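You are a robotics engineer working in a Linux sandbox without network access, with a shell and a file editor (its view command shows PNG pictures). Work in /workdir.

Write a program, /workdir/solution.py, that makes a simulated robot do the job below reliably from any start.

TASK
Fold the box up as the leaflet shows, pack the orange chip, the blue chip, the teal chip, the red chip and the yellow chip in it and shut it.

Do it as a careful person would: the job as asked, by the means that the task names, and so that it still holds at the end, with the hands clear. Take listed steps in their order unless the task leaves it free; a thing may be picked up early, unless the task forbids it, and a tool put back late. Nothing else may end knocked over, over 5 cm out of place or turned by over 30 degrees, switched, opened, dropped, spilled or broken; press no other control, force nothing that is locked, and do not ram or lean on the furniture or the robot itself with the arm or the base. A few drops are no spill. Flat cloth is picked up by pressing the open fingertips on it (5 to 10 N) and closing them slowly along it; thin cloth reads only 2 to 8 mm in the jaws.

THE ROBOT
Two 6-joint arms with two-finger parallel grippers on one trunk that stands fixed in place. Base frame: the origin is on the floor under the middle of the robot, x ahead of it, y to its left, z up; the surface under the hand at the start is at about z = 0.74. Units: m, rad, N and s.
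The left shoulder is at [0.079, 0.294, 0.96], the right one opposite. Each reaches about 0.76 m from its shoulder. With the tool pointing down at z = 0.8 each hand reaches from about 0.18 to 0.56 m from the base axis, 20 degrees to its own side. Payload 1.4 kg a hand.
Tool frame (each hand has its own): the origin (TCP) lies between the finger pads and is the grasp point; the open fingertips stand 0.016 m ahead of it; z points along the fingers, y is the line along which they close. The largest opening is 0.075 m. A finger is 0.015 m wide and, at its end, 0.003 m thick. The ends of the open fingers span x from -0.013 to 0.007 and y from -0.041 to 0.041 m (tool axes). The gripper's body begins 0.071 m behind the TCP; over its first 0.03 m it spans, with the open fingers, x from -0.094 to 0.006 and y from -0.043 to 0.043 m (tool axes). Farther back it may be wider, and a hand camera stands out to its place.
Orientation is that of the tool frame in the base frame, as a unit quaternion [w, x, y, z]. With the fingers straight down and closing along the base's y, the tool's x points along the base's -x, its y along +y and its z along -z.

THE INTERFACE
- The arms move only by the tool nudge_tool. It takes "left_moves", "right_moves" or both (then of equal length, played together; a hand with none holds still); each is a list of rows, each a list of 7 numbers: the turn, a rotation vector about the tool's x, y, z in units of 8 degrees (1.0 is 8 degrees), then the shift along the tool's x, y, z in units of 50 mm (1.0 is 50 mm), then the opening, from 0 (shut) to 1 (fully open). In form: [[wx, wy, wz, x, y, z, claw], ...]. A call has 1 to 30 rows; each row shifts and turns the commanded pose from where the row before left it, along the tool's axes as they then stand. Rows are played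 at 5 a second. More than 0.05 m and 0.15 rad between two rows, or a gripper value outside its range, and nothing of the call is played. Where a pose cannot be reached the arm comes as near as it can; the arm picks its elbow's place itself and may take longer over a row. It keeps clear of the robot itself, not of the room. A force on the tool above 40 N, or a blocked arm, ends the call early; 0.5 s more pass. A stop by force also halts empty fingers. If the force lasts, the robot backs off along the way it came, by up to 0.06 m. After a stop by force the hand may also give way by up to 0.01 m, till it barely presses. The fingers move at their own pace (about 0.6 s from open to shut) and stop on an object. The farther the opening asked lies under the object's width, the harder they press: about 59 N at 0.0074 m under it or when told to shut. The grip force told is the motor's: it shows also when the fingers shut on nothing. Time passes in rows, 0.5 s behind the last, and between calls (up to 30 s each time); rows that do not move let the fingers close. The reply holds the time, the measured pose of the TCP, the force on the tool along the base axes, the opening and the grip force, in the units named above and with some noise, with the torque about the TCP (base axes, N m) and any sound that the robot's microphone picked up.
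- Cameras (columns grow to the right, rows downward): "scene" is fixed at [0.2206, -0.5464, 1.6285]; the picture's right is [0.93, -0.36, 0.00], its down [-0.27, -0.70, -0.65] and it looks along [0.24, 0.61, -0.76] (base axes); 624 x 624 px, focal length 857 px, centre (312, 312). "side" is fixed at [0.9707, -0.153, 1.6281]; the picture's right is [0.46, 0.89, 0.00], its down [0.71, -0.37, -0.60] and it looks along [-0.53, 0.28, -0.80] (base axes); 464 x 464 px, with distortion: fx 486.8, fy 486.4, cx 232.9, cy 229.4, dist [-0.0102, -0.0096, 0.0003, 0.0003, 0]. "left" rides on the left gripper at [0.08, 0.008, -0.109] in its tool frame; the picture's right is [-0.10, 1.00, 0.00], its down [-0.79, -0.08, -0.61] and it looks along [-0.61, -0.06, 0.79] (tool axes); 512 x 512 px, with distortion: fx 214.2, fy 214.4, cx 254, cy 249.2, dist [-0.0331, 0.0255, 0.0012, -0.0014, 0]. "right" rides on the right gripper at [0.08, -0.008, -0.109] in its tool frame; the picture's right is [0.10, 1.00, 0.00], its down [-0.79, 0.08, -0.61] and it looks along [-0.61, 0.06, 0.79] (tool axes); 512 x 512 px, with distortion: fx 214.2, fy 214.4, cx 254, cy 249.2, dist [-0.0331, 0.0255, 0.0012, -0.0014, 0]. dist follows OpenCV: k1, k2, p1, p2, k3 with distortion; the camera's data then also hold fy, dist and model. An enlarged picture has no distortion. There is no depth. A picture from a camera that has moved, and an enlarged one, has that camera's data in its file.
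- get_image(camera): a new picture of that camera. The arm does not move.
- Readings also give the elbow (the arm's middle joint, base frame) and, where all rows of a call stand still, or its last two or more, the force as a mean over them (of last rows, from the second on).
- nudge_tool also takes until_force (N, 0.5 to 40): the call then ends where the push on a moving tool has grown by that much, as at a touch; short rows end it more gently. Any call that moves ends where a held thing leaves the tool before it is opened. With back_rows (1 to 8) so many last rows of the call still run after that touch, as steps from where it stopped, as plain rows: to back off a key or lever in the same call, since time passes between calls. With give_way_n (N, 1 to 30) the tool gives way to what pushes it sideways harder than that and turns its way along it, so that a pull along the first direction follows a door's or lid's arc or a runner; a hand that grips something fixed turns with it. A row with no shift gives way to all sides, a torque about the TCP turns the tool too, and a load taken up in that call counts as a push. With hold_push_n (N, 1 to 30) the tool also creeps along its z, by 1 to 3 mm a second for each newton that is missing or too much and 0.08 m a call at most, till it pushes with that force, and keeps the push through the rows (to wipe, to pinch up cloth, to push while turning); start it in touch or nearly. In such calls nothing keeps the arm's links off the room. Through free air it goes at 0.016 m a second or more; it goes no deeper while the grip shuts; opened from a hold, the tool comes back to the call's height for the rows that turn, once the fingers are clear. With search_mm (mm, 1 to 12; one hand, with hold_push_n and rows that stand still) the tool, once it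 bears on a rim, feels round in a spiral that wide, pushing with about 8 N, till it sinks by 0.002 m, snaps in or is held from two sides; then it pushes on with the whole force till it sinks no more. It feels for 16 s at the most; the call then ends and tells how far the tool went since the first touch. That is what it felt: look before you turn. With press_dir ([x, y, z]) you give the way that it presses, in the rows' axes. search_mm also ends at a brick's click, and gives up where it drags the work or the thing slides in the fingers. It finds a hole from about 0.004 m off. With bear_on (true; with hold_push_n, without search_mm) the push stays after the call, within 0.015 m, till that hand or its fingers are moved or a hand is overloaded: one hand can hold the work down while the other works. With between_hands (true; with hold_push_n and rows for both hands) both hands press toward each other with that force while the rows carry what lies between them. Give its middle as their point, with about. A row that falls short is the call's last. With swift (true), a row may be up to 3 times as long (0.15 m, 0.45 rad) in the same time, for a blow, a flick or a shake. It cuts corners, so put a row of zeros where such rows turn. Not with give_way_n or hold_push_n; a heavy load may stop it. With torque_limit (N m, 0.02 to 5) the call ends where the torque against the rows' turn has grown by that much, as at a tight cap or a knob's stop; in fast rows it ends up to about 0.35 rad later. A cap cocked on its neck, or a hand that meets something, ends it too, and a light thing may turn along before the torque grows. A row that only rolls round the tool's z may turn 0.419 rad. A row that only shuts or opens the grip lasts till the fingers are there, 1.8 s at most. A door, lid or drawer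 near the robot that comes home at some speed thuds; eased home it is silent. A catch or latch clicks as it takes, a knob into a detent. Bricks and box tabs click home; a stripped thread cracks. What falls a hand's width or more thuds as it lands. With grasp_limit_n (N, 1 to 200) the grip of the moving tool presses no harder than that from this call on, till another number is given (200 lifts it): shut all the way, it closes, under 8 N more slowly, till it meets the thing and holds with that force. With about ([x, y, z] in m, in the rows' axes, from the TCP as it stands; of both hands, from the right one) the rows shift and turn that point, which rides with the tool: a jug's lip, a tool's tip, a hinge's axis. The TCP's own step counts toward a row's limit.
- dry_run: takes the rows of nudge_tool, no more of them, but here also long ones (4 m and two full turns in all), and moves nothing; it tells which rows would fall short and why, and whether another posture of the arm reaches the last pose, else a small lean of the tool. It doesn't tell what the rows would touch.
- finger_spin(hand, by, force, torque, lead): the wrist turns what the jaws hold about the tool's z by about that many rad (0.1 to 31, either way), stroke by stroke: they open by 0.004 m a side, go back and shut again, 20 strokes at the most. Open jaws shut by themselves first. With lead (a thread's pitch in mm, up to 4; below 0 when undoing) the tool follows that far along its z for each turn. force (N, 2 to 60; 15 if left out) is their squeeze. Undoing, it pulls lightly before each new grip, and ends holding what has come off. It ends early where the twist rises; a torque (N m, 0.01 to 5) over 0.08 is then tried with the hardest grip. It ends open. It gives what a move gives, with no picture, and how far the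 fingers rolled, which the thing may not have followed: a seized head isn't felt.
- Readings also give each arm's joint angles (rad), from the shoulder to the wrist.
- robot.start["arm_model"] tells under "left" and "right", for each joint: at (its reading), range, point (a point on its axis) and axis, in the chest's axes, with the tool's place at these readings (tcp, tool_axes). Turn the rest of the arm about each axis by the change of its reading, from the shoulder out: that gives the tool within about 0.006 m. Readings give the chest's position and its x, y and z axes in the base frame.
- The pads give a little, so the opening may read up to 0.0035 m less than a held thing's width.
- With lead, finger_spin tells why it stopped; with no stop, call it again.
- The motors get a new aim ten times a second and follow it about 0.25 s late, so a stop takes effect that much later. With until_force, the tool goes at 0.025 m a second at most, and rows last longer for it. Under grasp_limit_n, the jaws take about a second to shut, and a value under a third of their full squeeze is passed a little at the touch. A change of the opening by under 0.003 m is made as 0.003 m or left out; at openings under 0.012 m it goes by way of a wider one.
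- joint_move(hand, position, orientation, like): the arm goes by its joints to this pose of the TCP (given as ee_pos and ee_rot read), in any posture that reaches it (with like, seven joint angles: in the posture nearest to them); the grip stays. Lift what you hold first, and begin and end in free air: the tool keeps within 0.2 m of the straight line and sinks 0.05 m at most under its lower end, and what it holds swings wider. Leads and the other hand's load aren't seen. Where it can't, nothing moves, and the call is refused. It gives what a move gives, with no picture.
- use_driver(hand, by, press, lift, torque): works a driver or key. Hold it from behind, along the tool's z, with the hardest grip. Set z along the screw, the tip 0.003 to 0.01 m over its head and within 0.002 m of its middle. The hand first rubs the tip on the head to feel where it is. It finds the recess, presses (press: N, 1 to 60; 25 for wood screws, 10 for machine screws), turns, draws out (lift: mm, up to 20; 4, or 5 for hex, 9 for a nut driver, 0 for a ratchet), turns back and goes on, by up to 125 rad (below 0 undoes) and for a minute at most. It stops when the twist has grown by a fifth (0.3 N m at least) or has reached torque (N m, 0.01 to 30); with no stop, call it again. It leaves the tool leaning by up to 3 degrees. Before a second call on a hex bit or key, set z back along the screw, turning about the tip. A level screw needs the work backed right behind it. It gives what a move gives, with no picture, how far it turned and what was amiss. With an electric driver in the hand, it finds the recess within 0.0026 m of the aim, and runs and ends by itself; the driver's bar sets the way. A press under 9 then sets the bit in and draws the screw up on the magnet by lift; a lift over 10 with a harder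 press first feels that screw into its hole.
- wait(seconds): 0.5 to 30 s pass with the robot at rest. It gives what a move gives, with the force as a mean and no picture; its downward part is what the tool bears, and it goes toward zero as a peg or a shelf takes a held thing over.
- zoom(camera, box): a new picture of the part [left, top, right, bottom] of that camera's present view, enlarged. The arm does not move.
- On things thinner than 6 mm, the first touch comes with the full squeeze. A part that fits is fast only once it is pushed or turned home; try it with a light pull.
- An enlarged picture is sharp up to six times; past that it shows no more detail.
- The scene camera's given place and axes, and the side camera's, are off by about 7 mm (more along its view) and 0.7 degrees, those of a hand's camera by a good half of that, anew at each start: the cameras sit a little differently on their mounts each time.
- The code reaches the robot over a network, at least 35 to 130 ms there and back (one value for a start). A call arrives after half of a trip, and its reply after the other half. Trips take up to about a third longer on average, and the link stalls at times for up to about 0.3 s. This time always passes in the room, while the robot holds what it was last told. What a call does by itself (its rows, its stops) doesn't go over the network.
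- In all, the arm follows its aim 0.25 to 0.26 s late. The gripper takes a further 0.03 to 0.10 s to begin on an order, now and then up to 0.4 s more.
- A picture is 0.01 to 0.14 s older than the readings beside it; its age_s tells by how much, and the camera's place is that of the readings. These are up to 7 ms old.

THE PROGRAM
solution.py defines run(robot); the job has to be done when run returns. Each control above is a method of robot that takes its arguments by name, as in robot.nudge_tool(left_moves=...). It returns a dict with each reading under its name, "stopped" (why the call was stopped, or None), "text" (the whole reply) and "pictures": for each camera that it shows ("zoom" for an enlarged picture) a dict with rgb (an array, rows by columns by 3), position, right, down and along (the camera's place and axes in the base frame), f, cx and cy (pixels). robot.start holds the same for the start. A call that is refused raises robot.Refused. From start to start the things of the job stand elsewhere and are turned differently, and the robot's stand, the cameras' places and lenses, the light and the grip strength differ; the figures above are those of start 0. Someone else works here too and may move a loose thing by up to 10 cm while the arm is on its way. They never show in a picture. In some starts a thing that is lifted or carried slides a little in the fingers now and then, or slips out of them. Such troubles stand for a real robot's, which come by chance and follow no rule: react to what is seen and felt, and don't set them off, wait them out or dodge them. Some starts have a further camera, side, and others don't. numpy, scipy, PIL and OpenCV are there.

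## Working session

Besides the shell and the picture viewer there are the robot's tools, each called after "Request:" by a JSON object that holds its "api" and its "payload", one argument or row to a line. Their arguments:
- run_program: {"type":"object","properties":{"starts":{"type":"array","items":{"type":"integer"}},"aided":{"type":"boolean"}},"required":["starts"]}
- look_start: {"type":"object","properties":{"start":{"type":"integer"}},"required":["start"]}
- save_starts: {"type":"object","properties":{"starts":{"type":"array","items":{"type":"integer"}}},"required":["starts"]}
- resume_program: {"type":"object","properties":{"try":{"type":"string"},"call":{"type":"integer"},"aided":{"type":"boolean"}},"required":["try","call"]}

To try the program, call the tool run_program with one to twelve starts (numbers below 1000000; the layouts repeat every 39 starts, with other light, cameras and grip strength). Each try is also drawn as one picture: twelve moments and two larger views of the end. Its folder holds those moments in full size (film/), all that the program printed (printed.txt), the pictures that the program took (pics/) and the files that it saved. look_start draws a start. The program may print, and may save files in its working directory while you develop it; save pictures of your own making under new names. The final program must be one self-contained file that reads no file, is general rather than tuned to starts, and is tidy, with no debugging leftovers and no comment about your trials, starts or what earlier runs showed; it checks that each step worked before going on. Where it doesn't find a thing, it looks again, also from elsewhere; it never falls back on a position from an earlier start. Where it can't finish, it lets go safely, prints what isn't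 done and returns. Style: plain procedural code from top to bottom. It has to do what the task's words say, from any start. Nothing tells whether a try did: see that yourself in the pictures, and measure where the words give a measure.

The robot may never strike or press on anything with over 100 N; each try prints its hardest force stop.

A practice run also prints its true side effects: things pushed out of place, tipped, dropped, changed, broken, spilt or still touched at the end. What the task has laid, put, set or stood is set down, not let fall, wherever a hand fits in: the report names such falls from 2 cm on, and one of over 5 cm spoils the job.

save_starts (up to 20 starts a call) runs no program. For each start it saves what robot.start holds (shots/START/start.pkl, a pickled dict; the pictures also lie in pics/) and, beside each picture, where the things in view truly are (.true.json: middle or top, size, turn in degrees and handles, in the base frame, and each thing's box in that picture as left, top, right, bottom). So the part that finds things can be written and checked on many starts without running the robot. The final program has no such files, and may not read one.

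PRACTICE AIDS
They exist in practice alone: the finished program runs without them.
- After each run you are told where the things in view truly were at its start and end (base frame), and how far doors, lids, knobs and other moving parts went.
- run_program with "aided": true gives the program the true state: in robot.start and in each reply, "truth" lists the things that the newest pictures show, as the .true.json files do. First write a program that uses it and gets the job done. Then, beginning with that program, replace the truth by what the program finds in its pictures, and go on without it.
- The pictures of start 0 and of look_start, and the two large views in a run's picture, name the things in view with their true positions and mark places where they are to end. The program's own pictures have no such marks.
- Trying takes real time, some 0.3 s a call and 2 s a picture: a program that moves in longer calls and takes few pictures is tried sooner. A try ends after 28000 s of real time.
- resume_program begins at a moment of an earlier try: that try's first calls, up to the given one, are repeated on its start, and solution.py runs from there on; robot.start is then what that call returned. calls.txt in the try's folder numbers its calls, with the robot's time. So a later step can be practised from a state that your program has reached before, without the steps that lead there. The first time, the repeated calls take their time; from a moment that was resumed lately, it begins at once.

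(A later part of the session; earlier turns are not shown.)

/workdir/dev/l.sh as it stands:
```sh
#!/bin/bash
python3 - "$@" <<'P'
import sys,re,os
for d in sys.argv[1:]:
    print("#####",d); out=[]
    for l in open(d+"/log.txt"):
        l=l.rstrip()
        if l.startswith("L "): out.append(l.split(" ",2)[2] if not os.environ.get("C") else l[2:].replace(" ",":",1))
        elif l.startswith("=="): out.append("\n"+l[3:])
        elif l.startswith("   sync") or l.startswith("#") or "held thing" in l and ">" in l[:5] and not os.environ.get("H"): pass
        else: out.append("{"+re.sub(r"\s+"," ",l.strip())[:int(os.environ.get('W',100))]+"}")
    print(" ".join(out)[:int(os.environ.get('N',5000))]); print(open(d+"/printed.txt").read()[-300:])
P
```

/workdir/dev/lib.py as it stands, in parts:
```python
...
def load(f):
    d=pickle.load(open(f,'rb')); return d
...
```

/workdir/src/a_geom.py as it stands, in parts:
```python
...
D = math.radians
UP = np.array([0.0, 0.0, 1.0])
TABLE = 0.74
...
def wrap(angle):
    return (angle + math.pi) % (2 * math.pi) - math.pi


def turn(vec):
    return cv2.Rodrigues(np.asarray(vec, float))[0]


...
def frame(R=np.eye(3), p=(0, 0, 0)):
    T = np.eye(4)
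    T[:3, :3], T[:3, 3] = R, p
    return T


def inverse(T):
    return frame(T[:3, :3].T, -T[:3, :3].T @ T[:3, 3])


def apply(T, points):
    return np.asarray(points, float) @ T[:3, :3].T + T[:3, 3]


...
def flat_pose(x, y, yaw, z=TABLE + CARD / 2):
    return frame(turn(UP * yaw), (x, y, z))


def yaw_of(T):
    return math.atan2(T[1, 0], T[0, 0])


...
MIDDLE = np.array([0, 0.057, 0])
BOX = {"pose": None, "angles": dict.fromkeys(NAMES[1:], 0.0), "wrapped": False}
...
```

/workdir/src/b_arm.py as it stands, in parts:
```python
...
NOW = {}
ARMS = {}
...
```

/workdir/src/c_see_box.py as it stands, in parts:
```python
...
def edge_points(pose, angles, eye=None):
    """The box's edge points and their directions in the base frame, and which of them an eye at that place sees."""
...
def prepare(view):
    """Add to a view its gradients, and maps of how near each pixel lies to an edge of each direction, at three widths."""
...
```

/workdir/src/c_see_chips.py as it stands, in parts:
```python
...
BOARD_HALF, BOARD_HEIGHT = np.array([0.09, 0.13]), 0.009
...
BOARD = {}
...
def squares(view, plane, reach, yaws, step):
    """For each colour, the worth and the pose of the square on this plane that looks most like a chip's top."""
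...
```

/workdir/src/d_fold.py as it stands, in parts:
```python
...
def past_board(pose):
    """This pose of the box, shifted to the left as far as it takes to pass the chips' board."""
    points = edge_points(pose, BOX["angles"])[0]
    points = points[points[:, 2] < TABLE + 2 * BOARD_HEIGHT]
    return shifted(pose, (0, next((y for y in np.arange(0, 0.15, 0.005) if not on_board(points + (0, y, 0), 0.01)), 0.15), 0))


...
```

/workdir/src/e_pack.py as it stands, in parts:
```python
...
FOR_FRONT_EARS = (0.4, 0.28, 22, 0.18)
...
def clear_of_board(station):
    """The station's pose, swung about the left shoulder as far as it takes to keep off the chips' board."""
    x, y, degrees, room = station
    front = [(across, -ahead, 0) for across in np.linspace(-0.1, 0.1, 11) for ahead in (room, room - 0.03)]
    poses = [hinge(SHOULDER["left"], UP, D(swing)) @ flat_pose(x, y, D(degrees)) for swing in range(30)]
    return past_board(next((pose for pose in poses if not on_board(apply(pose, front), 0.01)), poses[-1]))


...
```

```bash
cd /workdir/runs; cat ../dev/vm.py; ls 123_start71/views | tail -12; ls 123_start74/views | tail -14; N=9000 C=1 ../dev/l.sh 123_start71 | grep -a -A30 "^fold_back_wall" | cut -c1-900;  N=9000 C=1 ../dev/l.sh 123_start74 | grep -a -A30 "^fold_back_wall" | cut -c1-900
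```

```text
import sys,pickle,cv2,numpy as np
# vm.py cols size files... -> /tmp/m.png montage of dumped views
cols,size=int(sys.argv[1]),int(sys.argv[2]); ims=[]
for f in sys.argv[3:]:
    d=pickle.load(open(f,'rb')); im=cv2.resize(d['view']['rgb'],(size,size),interpolation=cv2.INTER_AREA); cv2.putText(im,f.split('start')[-1].replace('/views/',':')[:-4],(2,14),0,.5,(255,255,0),1); ims.append(im)
ims+=[ims[0]*0]*(-len(ims)%cols)
cv2.imwrite('/tmp/m.png',np.vstack([np.hstack(ims[i:i+cols]) for i in range(0,len(ims),cols)])[...,::-1])
0845.pkl
0848.pkl
0851.pkl
0854.pkl
0857.pkl
0860.pkl
0878.pkl
0881.pkl
0899.pkl
0910.pkl
0920.pkl
0931.pkl
0893.pkl
0911.pkl
0914.pkl
0932.pkl
0935.pkl
0953.pkl
0956.pkl
0959.pkl
0962.pkl
0965.pkl
0968.pkl
0971.pkl
0974.pkl
0977.pkl
fold_back_wall @714 t=1440 lv -1 -2 726:tip_back(bw35) 
ready_to_pack @726 t=1475 lv -1 -2 736:carry() 740:() 
pack orange @740 t=1502 lv -1 -2 {orange at 421,-111 e-1,-4,0} 761:put_chip(err3,3,-0) {orange in -44,35,1 e2,1,0} 
pack blue @761 t=1527 lv -1 -2 {blue at 464,-202 e-2,-4,0} {BLOCKED put_chip the fingers missed the chip [1437]} 774:put_chip() {blue none} {blue at 418,-174 e-1,-6,0} 795:put_chip(err-2,4,-0) {blue in 46,37,1 e-0,3,0} 
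pack teal @795 t=1570 lv -1 -2 {teal at 509,-112 e-1,-4,0} 823:put_chip(err2,3,-0) {teal in 0,39,1 e3,1,0} 
pack red @823 t=1606 lv -1 -2 {red at 550,-203 e-4,-5,0} {> 838 right hand out of reach, approached as far as the arm can: row 1 (row} {BLOCKED put_chip out of reach [1449, 317]} 848:put_chip(mv-0,93)* {red at 347,202 e0,-1,0} {red none} {red none} {red at 346,204 e-0,1,0} {red at 345,207 e-1,4,0} 878:put_chip() {red in -30,-23,3 e3,3,0} 
pack yellow @878 t=1676 lv -1 -2 {yellow at 593,-113 e-5,-5,0} 899:put_chip() {yellow in 40,-13,0 e-0,2,0} 
shut @899 t=1702 lv -1 -2 {BLOCKED close_lid the left cannot reach [0.53 0.52 0.85] [1543, 1499]} 910:close_lid(bw34? l-0/4 f73/61) {BLOCKED close_lid the left cannot reach [0.53 0.53 0.85] [1543, 1499]} 920:close_lid(bw34? l4 f80/61) {BLOCKED close_lid the left cannot reach [0.53 0.53 0.86] [1543, 1499]} 931:close_lid(bw35? l-0? f61) {ERR Stuck('the lid does not stay shut') [('shut', 1567)]}
Stopped: the lid does not stay shut. Not done: shut the lid.

fold_back_wall @814 t=1588 lv -2 -1 826:tip_back(bw41/33) 
ready_to_pack @826 t=1623 lv -2 -1 836:carry() 841:(err-4,3,-1) 
pack orange @841 t=1651 lv -2 -1 {orange at 425,25 e-6,1,0} 862:put_chip() {orange in -43,29,2 e0,1,0} 
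pack blue @862 t=1676 lv -2 -1 {blue at 475,-62 e-8,-1,0} 883:put_chip(err-4,3,-0) {blue in 47,35,-1 e-2,2,0} 
pack teal @883 t=1702 lv -2 -1 {teal at 511,32 e-8,-1,0} 911:put_chip(err-4,3,-0) {teal in 1,37,1 e-3,3,0} 
pack red @911 t=1739 lv -2 -1 {red at 561,-55 e-11,-3,0} 932:put_chip() {red in -32,-17,1 e0,3,0} 
pack yellow @932 t=1764 lv -2 -1 {yellow at 595,36 e-11,-6,0} 956:put_chip(mv-46,31)* {yellow none} {yellow none} {yellow at 693,-188 e305,-355,-20 tilt90} {yellow none} {yellow none} {yellow none} {yellow none} {yellow none} {ERR Stuck('the yellow chip is not to be seen') [('pack', 1458), ('find_chip', 985)]}
Stopped: the yellow chip is not to be seen. Not done: pack the yellow chip, shut the lid.
```

```bash
cd /workdir/runs; python3 ../dev/vm.py 3 420 123_start71/views/{0826,0845,0848}.pkl 123_start74/views/{0935,0953,0956}.pkl 2>&1 || ls 123_start71/views | tail -20; grep -n -a -A14 "pack yellow" 123_start74/log.txt | cut -c1-220; grep -n -a -A10 "pack red" 123_start71/log.txt | cut -c1-220
```

```text
200:== pack yellow @932 t=1764 lv -2 -1
201-    yellow at 595,36 e-11,-6,0
202-L 956 put_chip(mv-46,31)*
203-# 956 [0.347 0.242] -45 fw=89 wt=84 iw=96 bw=40 flap=67 rs=89 rfe=90 rbe=85 rw=86 ls=89 lfe=90 lbe=83 lw=93 | true lfe=90 ls=89 lbe=83 fw=89 wt=84 iw=95 bw=32 lw=92 flap=61 lid=12 rw=86 rbe=83 rs=89 rfe=90
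204-    yellow none
205-    yellow none
206-    yellow at 693,-188 e305,-355,-20 tilt90
207-    yellow none
208-    yellow none
209-    yellow none
210-    yellow none
211-    yellow none
212-   ERR Stuck('the yellow chip is not to be seen') [('pack', 1458), ('find_chip', 985)]
176:== pack red @823 t=1606 lv -1 -2
177-    red at 550,-203 e-4,-5,0
178-   > 838 right hand out of reach, approached as far as the arm can: row 1 (row 
179-   BLOCKED put_chip out of reach [1449, 317]
180-   sync 841 right was off [ 0.  -1.2  0.  26.4 -1.7  8.2] 
181-L 848 put_chip(mv-0,93)*
182-# 848 [0.412 0.279] -27 fw=89 wt=84 iw=96 bw=34 flap=54 rs=89 rfe=90 rbe=82 rw=90 ls=89 lfe=90 lbe=84 lw=88 | true lbe=85 ls=89 lw=87 lfe=90 bw=32 lid=4 flap=61 rw=88 rbe=83 rs=89 fw=90 wt=79 iw=100 rfe=90
183-    red at 347,202 e0,-1,0
184-    red none
185-    red none
186-    red at 346,204 e-0,1,0
```

View /tmp/m.png

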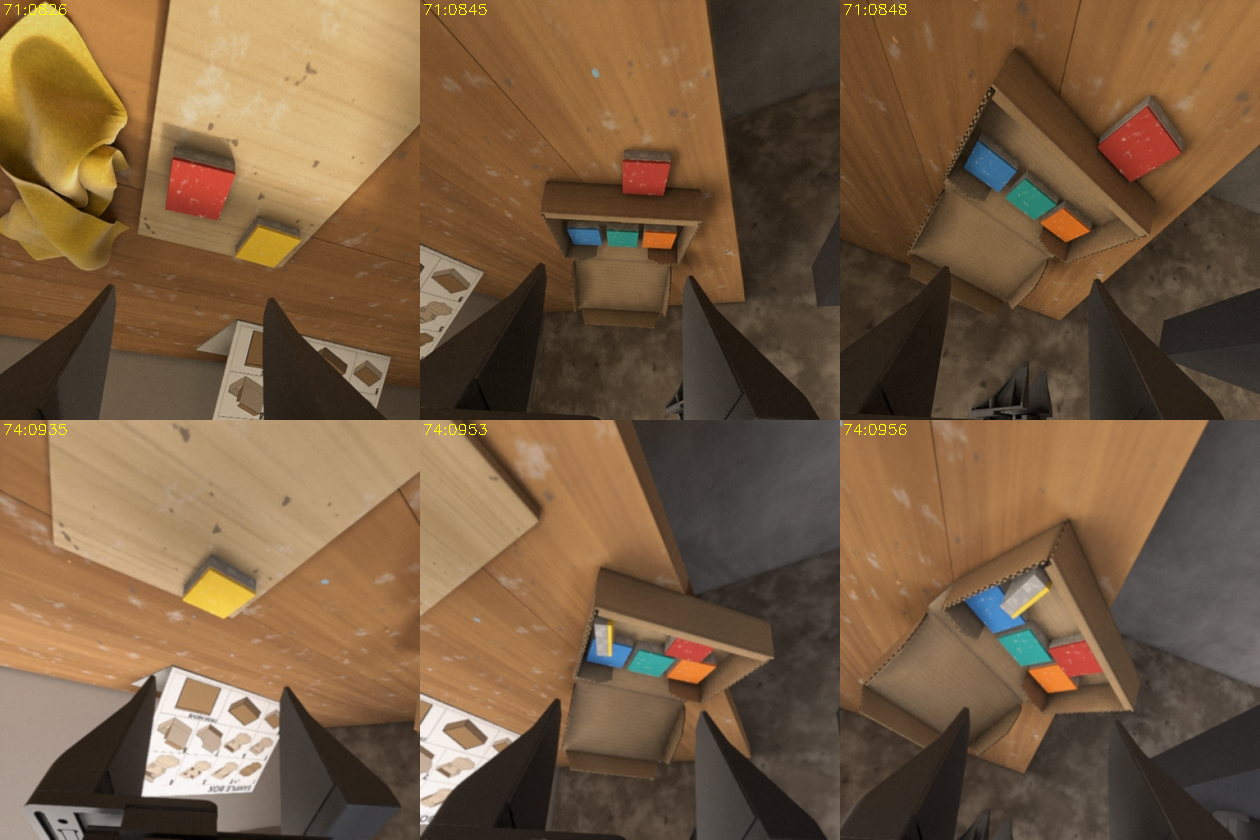

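```bash
cd /workdir/runs; sed -n '1430,1452p' ../old/solution_123.py; ls 123_start71 | grep -v state_; grep -E "^ *(82[3-9]|83[0-9]|84[0-2])\b" 123_start71/calls.txt | cut -c1-330
```

```text
        raise Stuck(f"the {colour} chip is out of reach")
    T = chip_grip(point, *grip)
    hover(hand, T, 0.07, 0.062)
    settle(hand, lifted(T, 0.025))
    move(hand, [T] * 2)
    move(hand, [T] * 4, 0, grasp_limit_n=200)
    if abs(read_gap(hand) - CHIP_WIDTH) > 0.005:
        raise Blocked("the fingers missed the chip")
    inside = in_box(point)
    move(hand, lifted(T, TABLE + (0.054 if inside else 0.036) - point[2]), step=0.008, holding=True)
    # The chip travels low, and rises only to cross the front wall.
    T = chip_spot(hand, colour, grip[1])
    if not inside:
        ahead = shifted(T, BOX["pose"][:3, 1] * (-0.125 - SPOTS[colour][1]))
        move(hand, lifted(ahead, 0.033), holding=True)
        settle(hand, lifted(ahead, 0.051), holding=True)
    settle(hand, lifted(T, 0.05), holding=True)
    settle(hand, lifted(T, 0.02), holding=True)
    move(hand, [T] * 3, holding=True)
    move(hand, [T] * 3, 0.055)
    hover(hand, T, None, 0.062)


calls.txt
film
film.png
log.txt
pics
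printed.txt
solution.py
views
823 1605.8 s zoom
824 1606.5 s dry_run
825 1610.1 s nudge_tool
826 1610.1 s zoom
827 1610.8 s dry_run
828 1612.4 s nudge_tool
829 1613.3 s nudge_tool
830 1614.3 s nudge_tool
831 1615.8 s nudge_tool
832 1617.2 s nudge_tool
833 1620.6 s nudge_tool
834 1621.5 s nudge_tool
835 1623.3 s nudge_tool
836 1624.4 s nudge_tool
837 1625.8 s nudge_tool
838 1628.3 s nudge_tool
839 1629.3 s nudge_tool
840 1630.4 s nudge_tool
841 1631.2 s joint_move
842 1631.9 s nudge_tool
```

```bash
cd /workdir/runs; ls 123_start71/film 123_start71/pics | head -40; python3 - <<'E'
import pickle,numpy as np
for f in ['0823','0826','0845']:
    d=pickle.load(open(f'123_start71/views/{f}.pkl','rb'))
    print(f,d['true_pose'][:2,3].round(3), d['before']['pose'][:2,3].round(3))
    for t in d['truth']:
        if 'chip' in t['name'] or t['name']=='box': print('  ',t['name'],t['centre'],t['yaw'],t['tilt'])
E
sed -n '160,182p' 123_start71/log.txt | cut -c1-200
```

```text
123_start71/film:
00_0s.png
01_64s.png
02_102s.png
03_169s.png
04_235s.png
05_387s.png
06_579s.png
07_841s.png
08_985s.png
09_1217s.png
10_1431s.png
11_1753s.png

123_start71/pics:
000_left.json
000_left.png
000_right.json
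000_right.png
000_scene.json
000_scene.png
000_side.json
000_side.png
004_zoom.json
004_zoom.png
009_zoom.json
009_zoom.png
013_zoom.json
013_zoom.png
016_zoom.json
016_zoom.png
020_zoom.json
020_zoom.png
023_zoom.json
023_zoom.png
027_zoom.json
027_zoom.png
030_zoom.json
030_zoom.png
034_zoom.json
0823 [0.375 0.193] [0.37  0.197]
   box [0.375, 0.193, 0.741] -24.0 0
   orange chip [0.338, 0.252, 0.751] -25.0 0
   blue chip [0.447, 0.204, 0.751] -22.0 0
   teal chip [0.392, 0.229, 0.751] -24.0 0
   red chip [0.563, -0.196, 0.757] -86.0 0
   yellow chip [0.606, -0.106, 0.757] -93.0 0
0826 [0.375 0.193] [0.374 0.195]
   box [0.375, 0.193, 0.741] -24.0 0
   orange chip [0.338, 0.252, 0.751] -25.0 0
   blue chip [0.447, 0.204, 0.751] -22.0 0
   teal chip [0.392, 0.229, 0.751] -24.0 0
   red chip [0.563, -0.196, 0.757] -86.0 0
   yellow chip [0.606, -0.106, 0.757] -93.0 0
   chip board [0.519, -0.152, 0.744] -90.0 0
0845 [0.417 0.28 ] [0.374 0.195]
   box [0.417, 0.28, 0.741] -26.0 0
   orange chip [0.38, 0.339, 0.751] -26.0 0
   blue chip [0.489, 0.288, 0.751] -24.0 0
   teal chip [0.434, 0.315, 0.751] -26.0 0
   red chip [0.351, 0.203, 0.748] -26.0 0
   yellow chip [0.606, -0.106, 0.757] -93.0 0
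    orange in -44,35,1 e2,1,0
== pack blue @761 t=1527 lv -1 -2
    blue at 464,-202 e-2,-4,0
   BLOCKED put_chip the fingers missed the chip [1437]
L 774 put_chip()
# 774 [0.37  0.195] -25 fw=89 wt=84 iw=96 bw=35 flap=55 rs=89 rfe=90 rbe=84 rw=95 ls=89 lfe=90 lbe=78 lw=88 | true lbe=85 ls=89 lw=87 lfe=90 bw=32 lid=4 flap=61 rw=88 rbe=83 rs=89 fw=90 wt=77 iw=102 r
    blue none
    blue at 418,-174 e-1,-6,0
L 795 put_chip(err-2,4,-0)
# 795 [0.37  0.197] -25 fw=89 wt=84 iw=96 bw=36 flap=49 rs=89 rfe=90 rbe=78 rw=90 ls=89 lfe=90 lbe=82 lw=88 | true lbe=85 ls=89 lw=87 lfe=90 bw=32 lid=4 flap=61 rw=88 rbe=83 rs=89 fw=90 wt=77 iw=102 r
    blue in 46,37,1 e-0,3,0
== pack teal @795 t=1570 lv -1 -2
    teal at 509,-112 e-1,-4,0
L 823 put_chip(err2,3,-0)
# 823 [0.374 0.195] -25 fw=89 wt=84 iw=96 bw=36 flap=49 rs=89 rfe=90 rbe=71 rw=91 ls=89 lfe=90 lbe=77 lw=86 | true lbe=85 ls=89 lw=87 lfe=90 bw=32 lid=4 flap=61 rw=88 rbe=83 rs=89 fw=90 wt=77 iw=102 r
    teal in 0,39,1 e3,1,0
== pack red @823 t=1606 lv -1 -2
    red at 550,-203 e-4,-5,0
   > 838 right hand out of reach, approached as far as the arm can: row 1 (row 
   BLOCKED put_chip out of reach [1449, 317]
   sync 841 right was off [ 0.  -1.2  0.  26.4 -1.7  8.2] 
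L 848 put_chip(mv-0,93)*
# 848 [0.412 0.279] -27 fw=89 wt=84 iw=96 bw=34 flap=54 rs=89 rfe=90 rbe=82 rw=90 ls=89 lfe=90 lbe=84 lw=88 | true lbe=85 ls=89 lw=87 lfe=90 bw=32 lid=4 flap=61 rw=88 rbe=83 rs=89 fw=90 wt=79 iw=100 r
```

```bash
cd /workdir/runs; python3 - <<'E'
import pickle,glob,numpy as np
for run in ['123_start101','123_start92']:
    last=None
    for f in sorted(glob.glob(run+'/views/*.pkl')):
        d=pickle.load(open(f,'rb'))
        for t in d['truth']:
            if t['name']=='chip board':
                k=(tuple(t['centre']),t['yaw'])
                if k!=last: print(f,k, d['kind'], d['names'], d['true_pose'][:2,3].round(3), round(np.degrees(np.arctan2(d['true_pose'][1,0],d['true_pose'][0,0]))), None if not d['board'] else d['board']['pose'][:2,3].round(3))
                last=k
E
N=9000 C=1 ../dev/l.sh 123_start101 | cut -c1-700
```

```text
123_start101/views/0004.pkl ((0.469, 0.052, 0.744), 67.0) find_blank None [0.495 0.35 ] -95 None
123_start101/views/0757.pkl ((0.503, 0.045, 0.744), 57.0) chip None [0.391 0.271] -9 [0.463 0.051]
123_start92/views/0029.pkl ((0.37, -0.006, 0.744), -72.0) cal None [0.336 0.269] -76 None
##### 123_start101

calibrate @0 t=0 lv 0 0 {cal 30 right 14 worst [3. 4. 4. 4.]} {gauge [3. 0.] 0.1} 
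find_board @98 t=119 lv 0 0 
fold_sides @105 t=134 lv 0 0 116:slide(mv0,10) 128:r:Fals(ls19) 139:r:Fals(ls36) 152:r+(ls72) 165:r+(ls83) 175:carry(mv-1,-9) 186:r:Fals(rs20) 200:r:Fals(rs34)* 213:r+(rs70) 228:r+(rs81) 
fold_ears @228 t=424 lv -1 0 241:e(rbe58) 255:e(rbe82) 272:e(lbe58)* 285:e(lbe86) 295:carry() 309:e(rfe46) 323:e(rfe84) 342:e(lfe50)** 355:e(lfe86) 365:square_up(rs80) 375:square_up(ls82) 
fold_front_wall @375 t=699 lv -1 0 386:r:Fals(wt10) 400:r:Fals(wt21)* 415:r:Fals(wt30)* 428:r+(wt70) 438:carry() 443:(fw2) {> 497 heard: click, click} 510:wrap_wall(fw90 wt82 iw96) 
crease_lid @510 t=948 lv -2 -6 520:carry() 536:r:Fals(rw18)** 552:r+(rw22/16)* 571:r+(rw38 mv-8,-8)** 584:r+(rw72) 597:r+(rw90) 607:carry() 619:r:Fals(lw2) 632:r:Fals(lw6)* 643:r:Fals(lw28) 657:r+(lw65) 675:r+(lw87)* 685:carry() 700:r:Fals(f24 mv1,7 err2,3,-0)* 714:r:Fals(f42)* 728:r+(f64) 
fold_back_wall @728 t=1418 lv -2 -6 740:tip_back(bw36) 
ready_to_pack @740 t=1455 lv -2 -6 750:carry() 754:() 
pack orange @754 t=1480 lv -2 -6 {orange at 545,-42 e-3,-2,0} {BLOCKED put_chip the left cannot reach [0.32 0.15 0.8 ] [1444, 296]} 769:put_chip() {orange none} {orange at 543,-43 e-4,-2,0} {BLOCKED put_chip the left cannot reach [0.32 0.15 0.8 ] [1444, 296]} 784:put_chip() {orange none} {orange at 539,-42 e-4,-2,0} {BLOCKED put_chip the left cannot reach [0.32 0.15 0.8 ] [1444, 296]} 798:put_chip() {orange none} {orange at 538,-42 e-4,-2,0} {BLOCKED put_chip the left cannot reach [0.32 0.15 0.8 ] [1444, 296]} 813:put_chip() {orange none} {orange at 536,-43 e-5,-3,0} {BLOCKED put_chip the left cannot reach [0.32 0.15 0.8 ] [1444, 296]} 828:put_chip() {orange none} {ERR Stuck('the orange chip
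Stopped: the orange chip is not in the box. Not done: pack the orange chip, pack the blue chip, pack the teal chip, pack the red chip, pack the yellow chip, shut the lid.
```

```bash
cd /workdir/runs; python3 - <<'E'
import pickle,glob,numpy as np
for run in ['123_start101']:
    print([ (f[-8:-4]) for f in sorted(glob.glob(run+'/views/*.pkl')) if any(t['name']=='chip board' for t in pickle.load(open(f,'rb'))['truth'])])
E
grep -a "^# " 123_start101/log.txt | cut -c1-34 | tr '\n' ';'; python3 ../dev/vm.py 4 320 123_start101/views/{0295,0355,0428,0438,0443,0510,0520,0607,0685,0740,0750,0757}.pkl
```

```text
['0004', '0026', '0035', '0039', '0042', '0045', '0048', '0051', '0054', '0057', '0060', '0063', '0066', '0069', '0072', '0075', '0078', '0094', '0104', '0757', '0772', '0787', '0801', '0816']
#   left [-0.1 -0.5 -0.3 -0.  -0.8;#   right [ 0.1 -0.4  0.2  0.4 -0.;# 116 [0.355 0.419] -96  | true ;# 128 [0.355 0.422] -96 ls=19 | tr;# 139 [0.355 0.424] -96 ls=36 | tr;# 152 [0.355 0.424] -96 ls=72 | tr;# 165 [0.356 0.427] -96 ls=83 | tr;# 175 [0.368 0.394] -47 ls=82 | tr;# 186 [0.368 0.393] -47 rs=20 ls=8;# 200 [0.368 0.393] -47 rs=34 ls=8;# 213 [0.367 0.396] -47 rs=70 ls=8;# 228 [0.366 0.396] -47 rs=81 ls=8;# 241 [0.366 0.397] -48 rs=80 rbe=;# 255 [0.366 0.395] -47 rs=74 rbe=;# 272 [0.366 0.397] -47 rs=74 rbe=;# 285 [0.366 0.397] -47 rs=74 rbe=;# 295 [0.389 0.382] 38 rs=75 rbe=8;# 309 [0.387 0.381] 40 rs=82 rfe=4;# 323 [0.389 0.382] 40 rs=76 rfe=8;# 342 [0.389 0.384] 38 rs=77 rfe=8;# 355 [0.388 0.385] 38 rs=77 rfe=8;# 365 [0.388 0.385] 38 rs=80 rfe=8;# 375 [0.387 0.383] 38 rs=80 rfe=8;# 386 [0.39  0.382] 39 wt=10 rs=81;# 400 [0.393 0.381] 38 wt=21 rs=81;# 415 [0.395 0.38 ] 38 wt=30 rs=81;# 428 [0.395 0.378] 39 wt=70 rs=80;# 438 [0.352 0.34 ] 42 wt=71 rs=81;# 443 [0.35  0.343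] 43 fw=2 wt=69 ;# 510 [0.355 0.337] 44 fw=90 wt=82;# 520 [0.361 0.28 ] 28 fw=89 wt=84;# 536 [0.364 0.281] 28 fw=89 wt=84;# 552 [0.363 0.282] 28 fw=89 wt=84;# 571 [0.36  0.271] 32 fw=89 wt=84;# 584 [0.36  0.271] 32 fw=89 wt=84;# 597 [0.36  0.272] 32 fw=89 wt=84;# 607 [0.35 0.29] -18 fw=89 wt=84 ;# 619 [0.349 0.291] -18 fw=89 wt=8;# 632 [0.346 0.295] -18 fw=89 wt=8;# 643 [0.344 0.294] -18 fw=89 wt=8;# 657 [0.342 0.293] -18 fw=89 wt=8;# 675 [0.338 0.293] -17 fw=89 wt=8;# 685 [0.392 0.29 ] 6 fw=89 wt=84 ;# 700 [0.392 0.296] 6 fw=89 wt=84 ;# 714 [0.392 0.298] 6 fw=89 wt=84 ;# 728 [0.392 0.302] 6 fw=89 wt=84 ;# 740 [0.395 0.297] 4 fw=89 wt=84 ;# 750 [0.389 0.269] -9 fw=89 wt=84;# 754 [0.389 0.271] -9 fw=89 wt=84;# 769 [0.389 0.27 ] -9 fw=89 wt=84;# 784 [0.389 0.27 ] -9 fw=89 wt=84;# 798 [0.389 0.269] -10 fw=89 wt=8;# 813 [0.389 0.269] -10 fw=89 wt=8;# 828 [0.389 0.271] -9 fw=89 wt=84;
```

View /tmp/m.png

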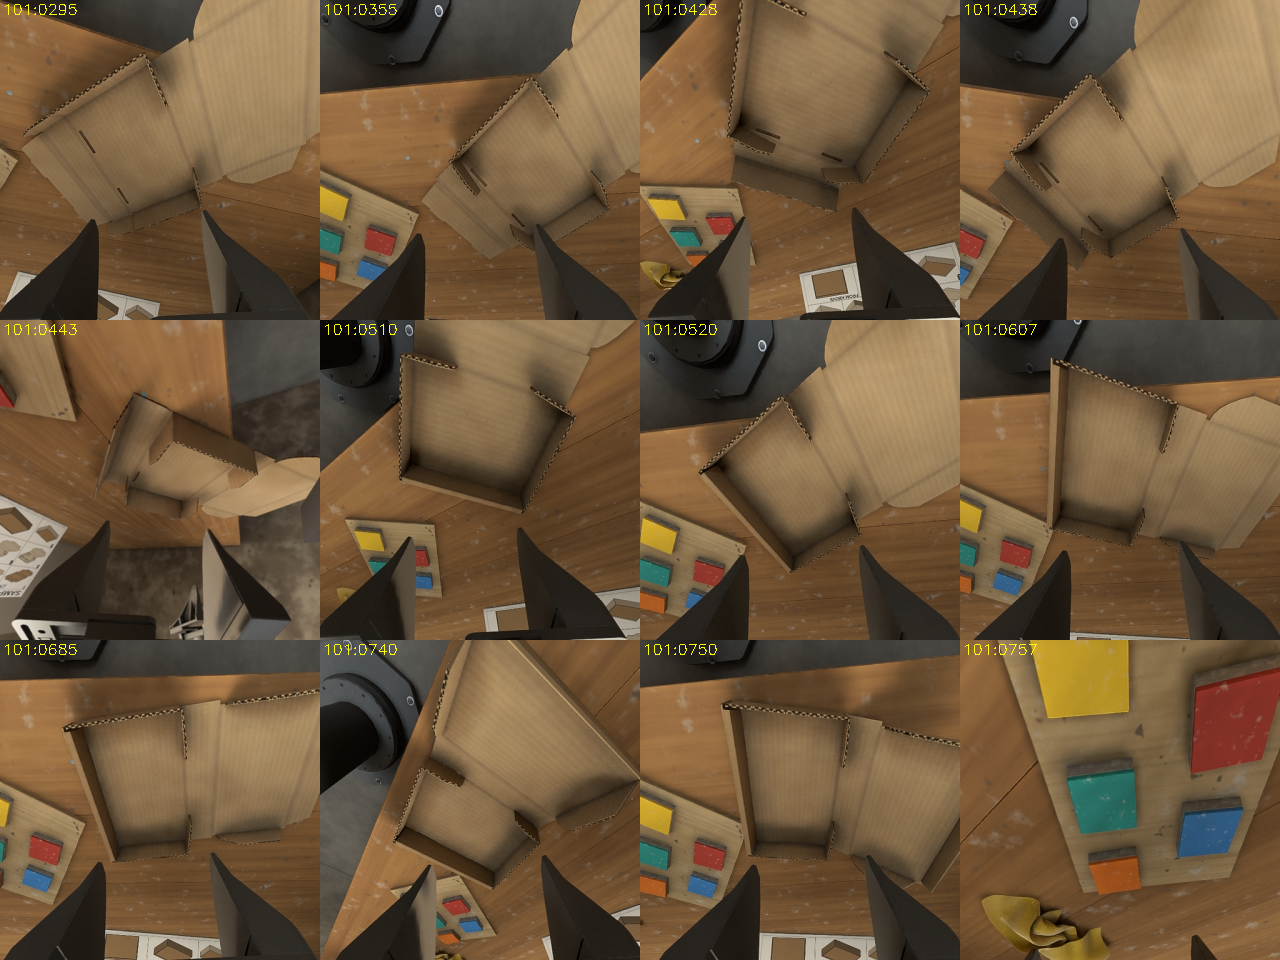

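```bash
cd /workdir/runs; cat > /tmp/fb.py <<'E'
import pickle,glob,numpy as np,sys,math
src=''.join(open('/workdir/src/'+f).read() for f in ['a_geom.py','b_arm.py','c_cam.py','c_see_box.py','c_see_chips.py'])
exec(src)
s=pickle.load(open(sorted(glob.glob('123_start101/state_*.pkl'))[-1],'rb'))
ARMS.update(s['ARMS']); BOARD.update(s['BOARD']); BOX.update(s['BOX']); NOW.update(s['NOW'])
for f in sorted(glob.glob('123_start101/views/*.pkl')):
    if not 100<int(f[-8:-4])<760: continue
    d=pickle.load(open(f,'rb')); v=prepare(dict(d['view'])); BOX.update(d['before'])
    seen=squares(v, flat_pose(0.48,0.05,0,TABLE+0.025),0.16,np.radians(range(0,90,10)),0.003)
    out=[f"{c[0]}{p[0,3]*1000:.0f},{p[1,3]*1000:.0f}" for c,(w,p) in seen.items() if w>0.35 and c in('red','teal','blue')]
    if out: print(f[-8:-4],*out,end=' | ')
E
python3 /tmp/fb.py
```

```text
0101 r443,105 t448,7 | 0104 r440,106 t446,8 b521,74 | 0186 r443,115 | 0197 r443,115 | 0213 r443,115 | 0228 r443,115 | 0336 r486,109 | 0339 r485,106 | 0342 r486,109 | 0355 r486,109 | 0375 r484,110 | 0386 r486,109 | 0397 r486,109 | 0412 r486,109 | 0428 r486,109 | 0438 r486,109 | 0510 r486,109 | 0520 r486,109 | 0607 r486,109 | 0619 r481,112 | 0629 r484,110 | 0657 r483,110 | 0685 r485,106 | 0740 r484,110 | 0750 r485,106 | 0754 r486,109 | 0757 r483,104 t472,6 b556,57 | 
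```

```bash
cd /workdir/runs; cat > /tmp/fb2.py <<'E'
import pickle,glob,numpy as np,sys,math
src=''.join(open('/workdir/src/'+f).read() for f in ['a_geom.py','b_arm.py','c_cam.py','c_see_box.py','c_see_chips.py','c_to_look.py','d_fold.py','e_pack.py'])
exec(src)
s=pickle.load(open('123_start101/state_0285.pkl','rb'))
ARMS.update(s['ARMS']); BOARD.update(s['BOARD']); BOX.update(s['BOX']); NOW.update(s['NOW'])
print(BOARD['pose'][:2,3], math.degrees(yaw_of(BOARD['pose'])))
goal=clear_of_board(FOR_FRONT_EARS); print(goal[:2,3], math.degrees(yaw_of(goal)))
start=BOX['pose']; a,b,swing=apply(start,MIDDLE),apply(goal,MIDDLE),wrap(yaw_of(goal)-yaw_of(start))
true=flat_pose(0.466,0.052,D(67))
def clr(pose):
    p=edge_points(pose,BOX['angles'])[0]; p=p[p[:,2]<TABLE+.018]; q=abs(apply(inverse(true),p)[:,:2])-BOARD_HALF
    return q.max(1).min()*1000
for t in np.linspace(0,1,max(4,int(abs(swing)/.15)+1)):
    P=frame(turn(UP*(yaw_of(start)+swing*t)),a+(b-a)*t)@frame(p=-MIDDLE); Q=past_board(P)
    print(P[:2,3].round(3),Q[:2,3].round(3),round(math.degrees(yaw_of(P))),round(clr(P)),round(clr(Q)))
E
python3 /tmp/fb2.py; grep -n "past_board" ../old/solution_123.py; grep -a -B2 -A12 "^L 285" 123_start101/log.txt | cut -c1-200;  grep -E "^ *(28[5-9]|29[0-5])\b" 123_start101/calls.txt
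```

```text
[0.46338865 0.05143284] 68.2258064516129
[0.39099105 0.38028028] 39.00000000000001
[0.366 0.397] [0.366 0.397] -47 51 51
[0.367 0.39 ] [0.367 0.39 ] -38 36 36
[0.369 0.384] [0.369 0.384] -30 17 17
[0.371 0.379] [0.371 0.379] -21 14 14
[0.374 0.375] [0.374 0.375] -13 16 16
[0.377 0.373] [0.377 0.373] -4 20 20
[0.381 0.372] [0.381 0.372] 5 18 18
[0.384 0.372] [0.384 0.372] 13 13 13
[0.387 0.374] [0.387 0.379] 22 8 12
[0.389 0.376] [0.389 0.376] 30 10 10
[0.391 0.38 ] [0.391 0.38 ] 39 27 27
1019:def past_board(pose):
1036:        stops = [start] + [past_board(frame(turn(UP * (yaw_of(start) + swing * share * t)), a + (end - a) * t) @ frame(p=-MIDDLE))
1587:    return past_board(next((pose for pose in poses if not on_board(apply(pose, front), 0.01)), poses[-1]))
# 272 [0.366 0.397] -47 rs=74 rbe=82 ls=83 lbe=58 | true rs=75 ls=81 rbe=82 lbe=60
   sync 281 left was off [-0.4 -0.8  0.5 -3.8  1.2  3.2] 
L 285 e(lbe86)
# 285 [0.366 0.397] -47 rs=74 rbe=81 ls=75 lbe=86 | true rs=75 ls=75 rbe=82 lbe=87
L 295 carry()
# 295 [0.389 0.382] 38 rs=75 rbe=80 ls=76 lbe=86 | true rs=75 ls=76 rbe=82 lbe=87
   sync 305 left was off [-0.3 -0.9  0.3 -6.5  2.8  3.7] 
L 309 e(rfe46)
# 309 [0.387 0.381] 40 rs=82 rfe=46 rbe=80 ls=76 lbe=86 | true rfe=45 rs=83 ls=76 rbe=82 lbe=87
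   sync 319 left was off [-0.9 -0.6 -0.3 -1.5  3.3  3.2] 
L 323 e(rfe84)
# 323 [0.389 0.382] 40 rs=76 rfe=84 rbe=80 ls=76 lbe=86 | true rfe=83 rs=76 ls=76 rbe=82 lbe=87
   sync 332 left was off [-0.6 -1.2 -0.3 -2.7  2.7  4.1] 
L 342 e(lfe50)**
# 342 [0.389 0.384] 38 rs=77 rfe=84 rbe=79 ls=86 lfe=50 lbe=85 | true rfe=82 rs=76 lfe=50 ls=84 rbe=82 lbe=87
285 533.6 s zoom
286 535.8 s nudge_tool
287 536.7 s nudge_tool
288 537.7 s nudge_tool
289 541.4 s nudge_tool
290 546.5 s nudge_tool
291 547.9 s nudge_tool
292 549.1 s nudge_tool
293 549.1 s dry_run
294 553.3 s nudge_tool
295 553.4 s zoom
```

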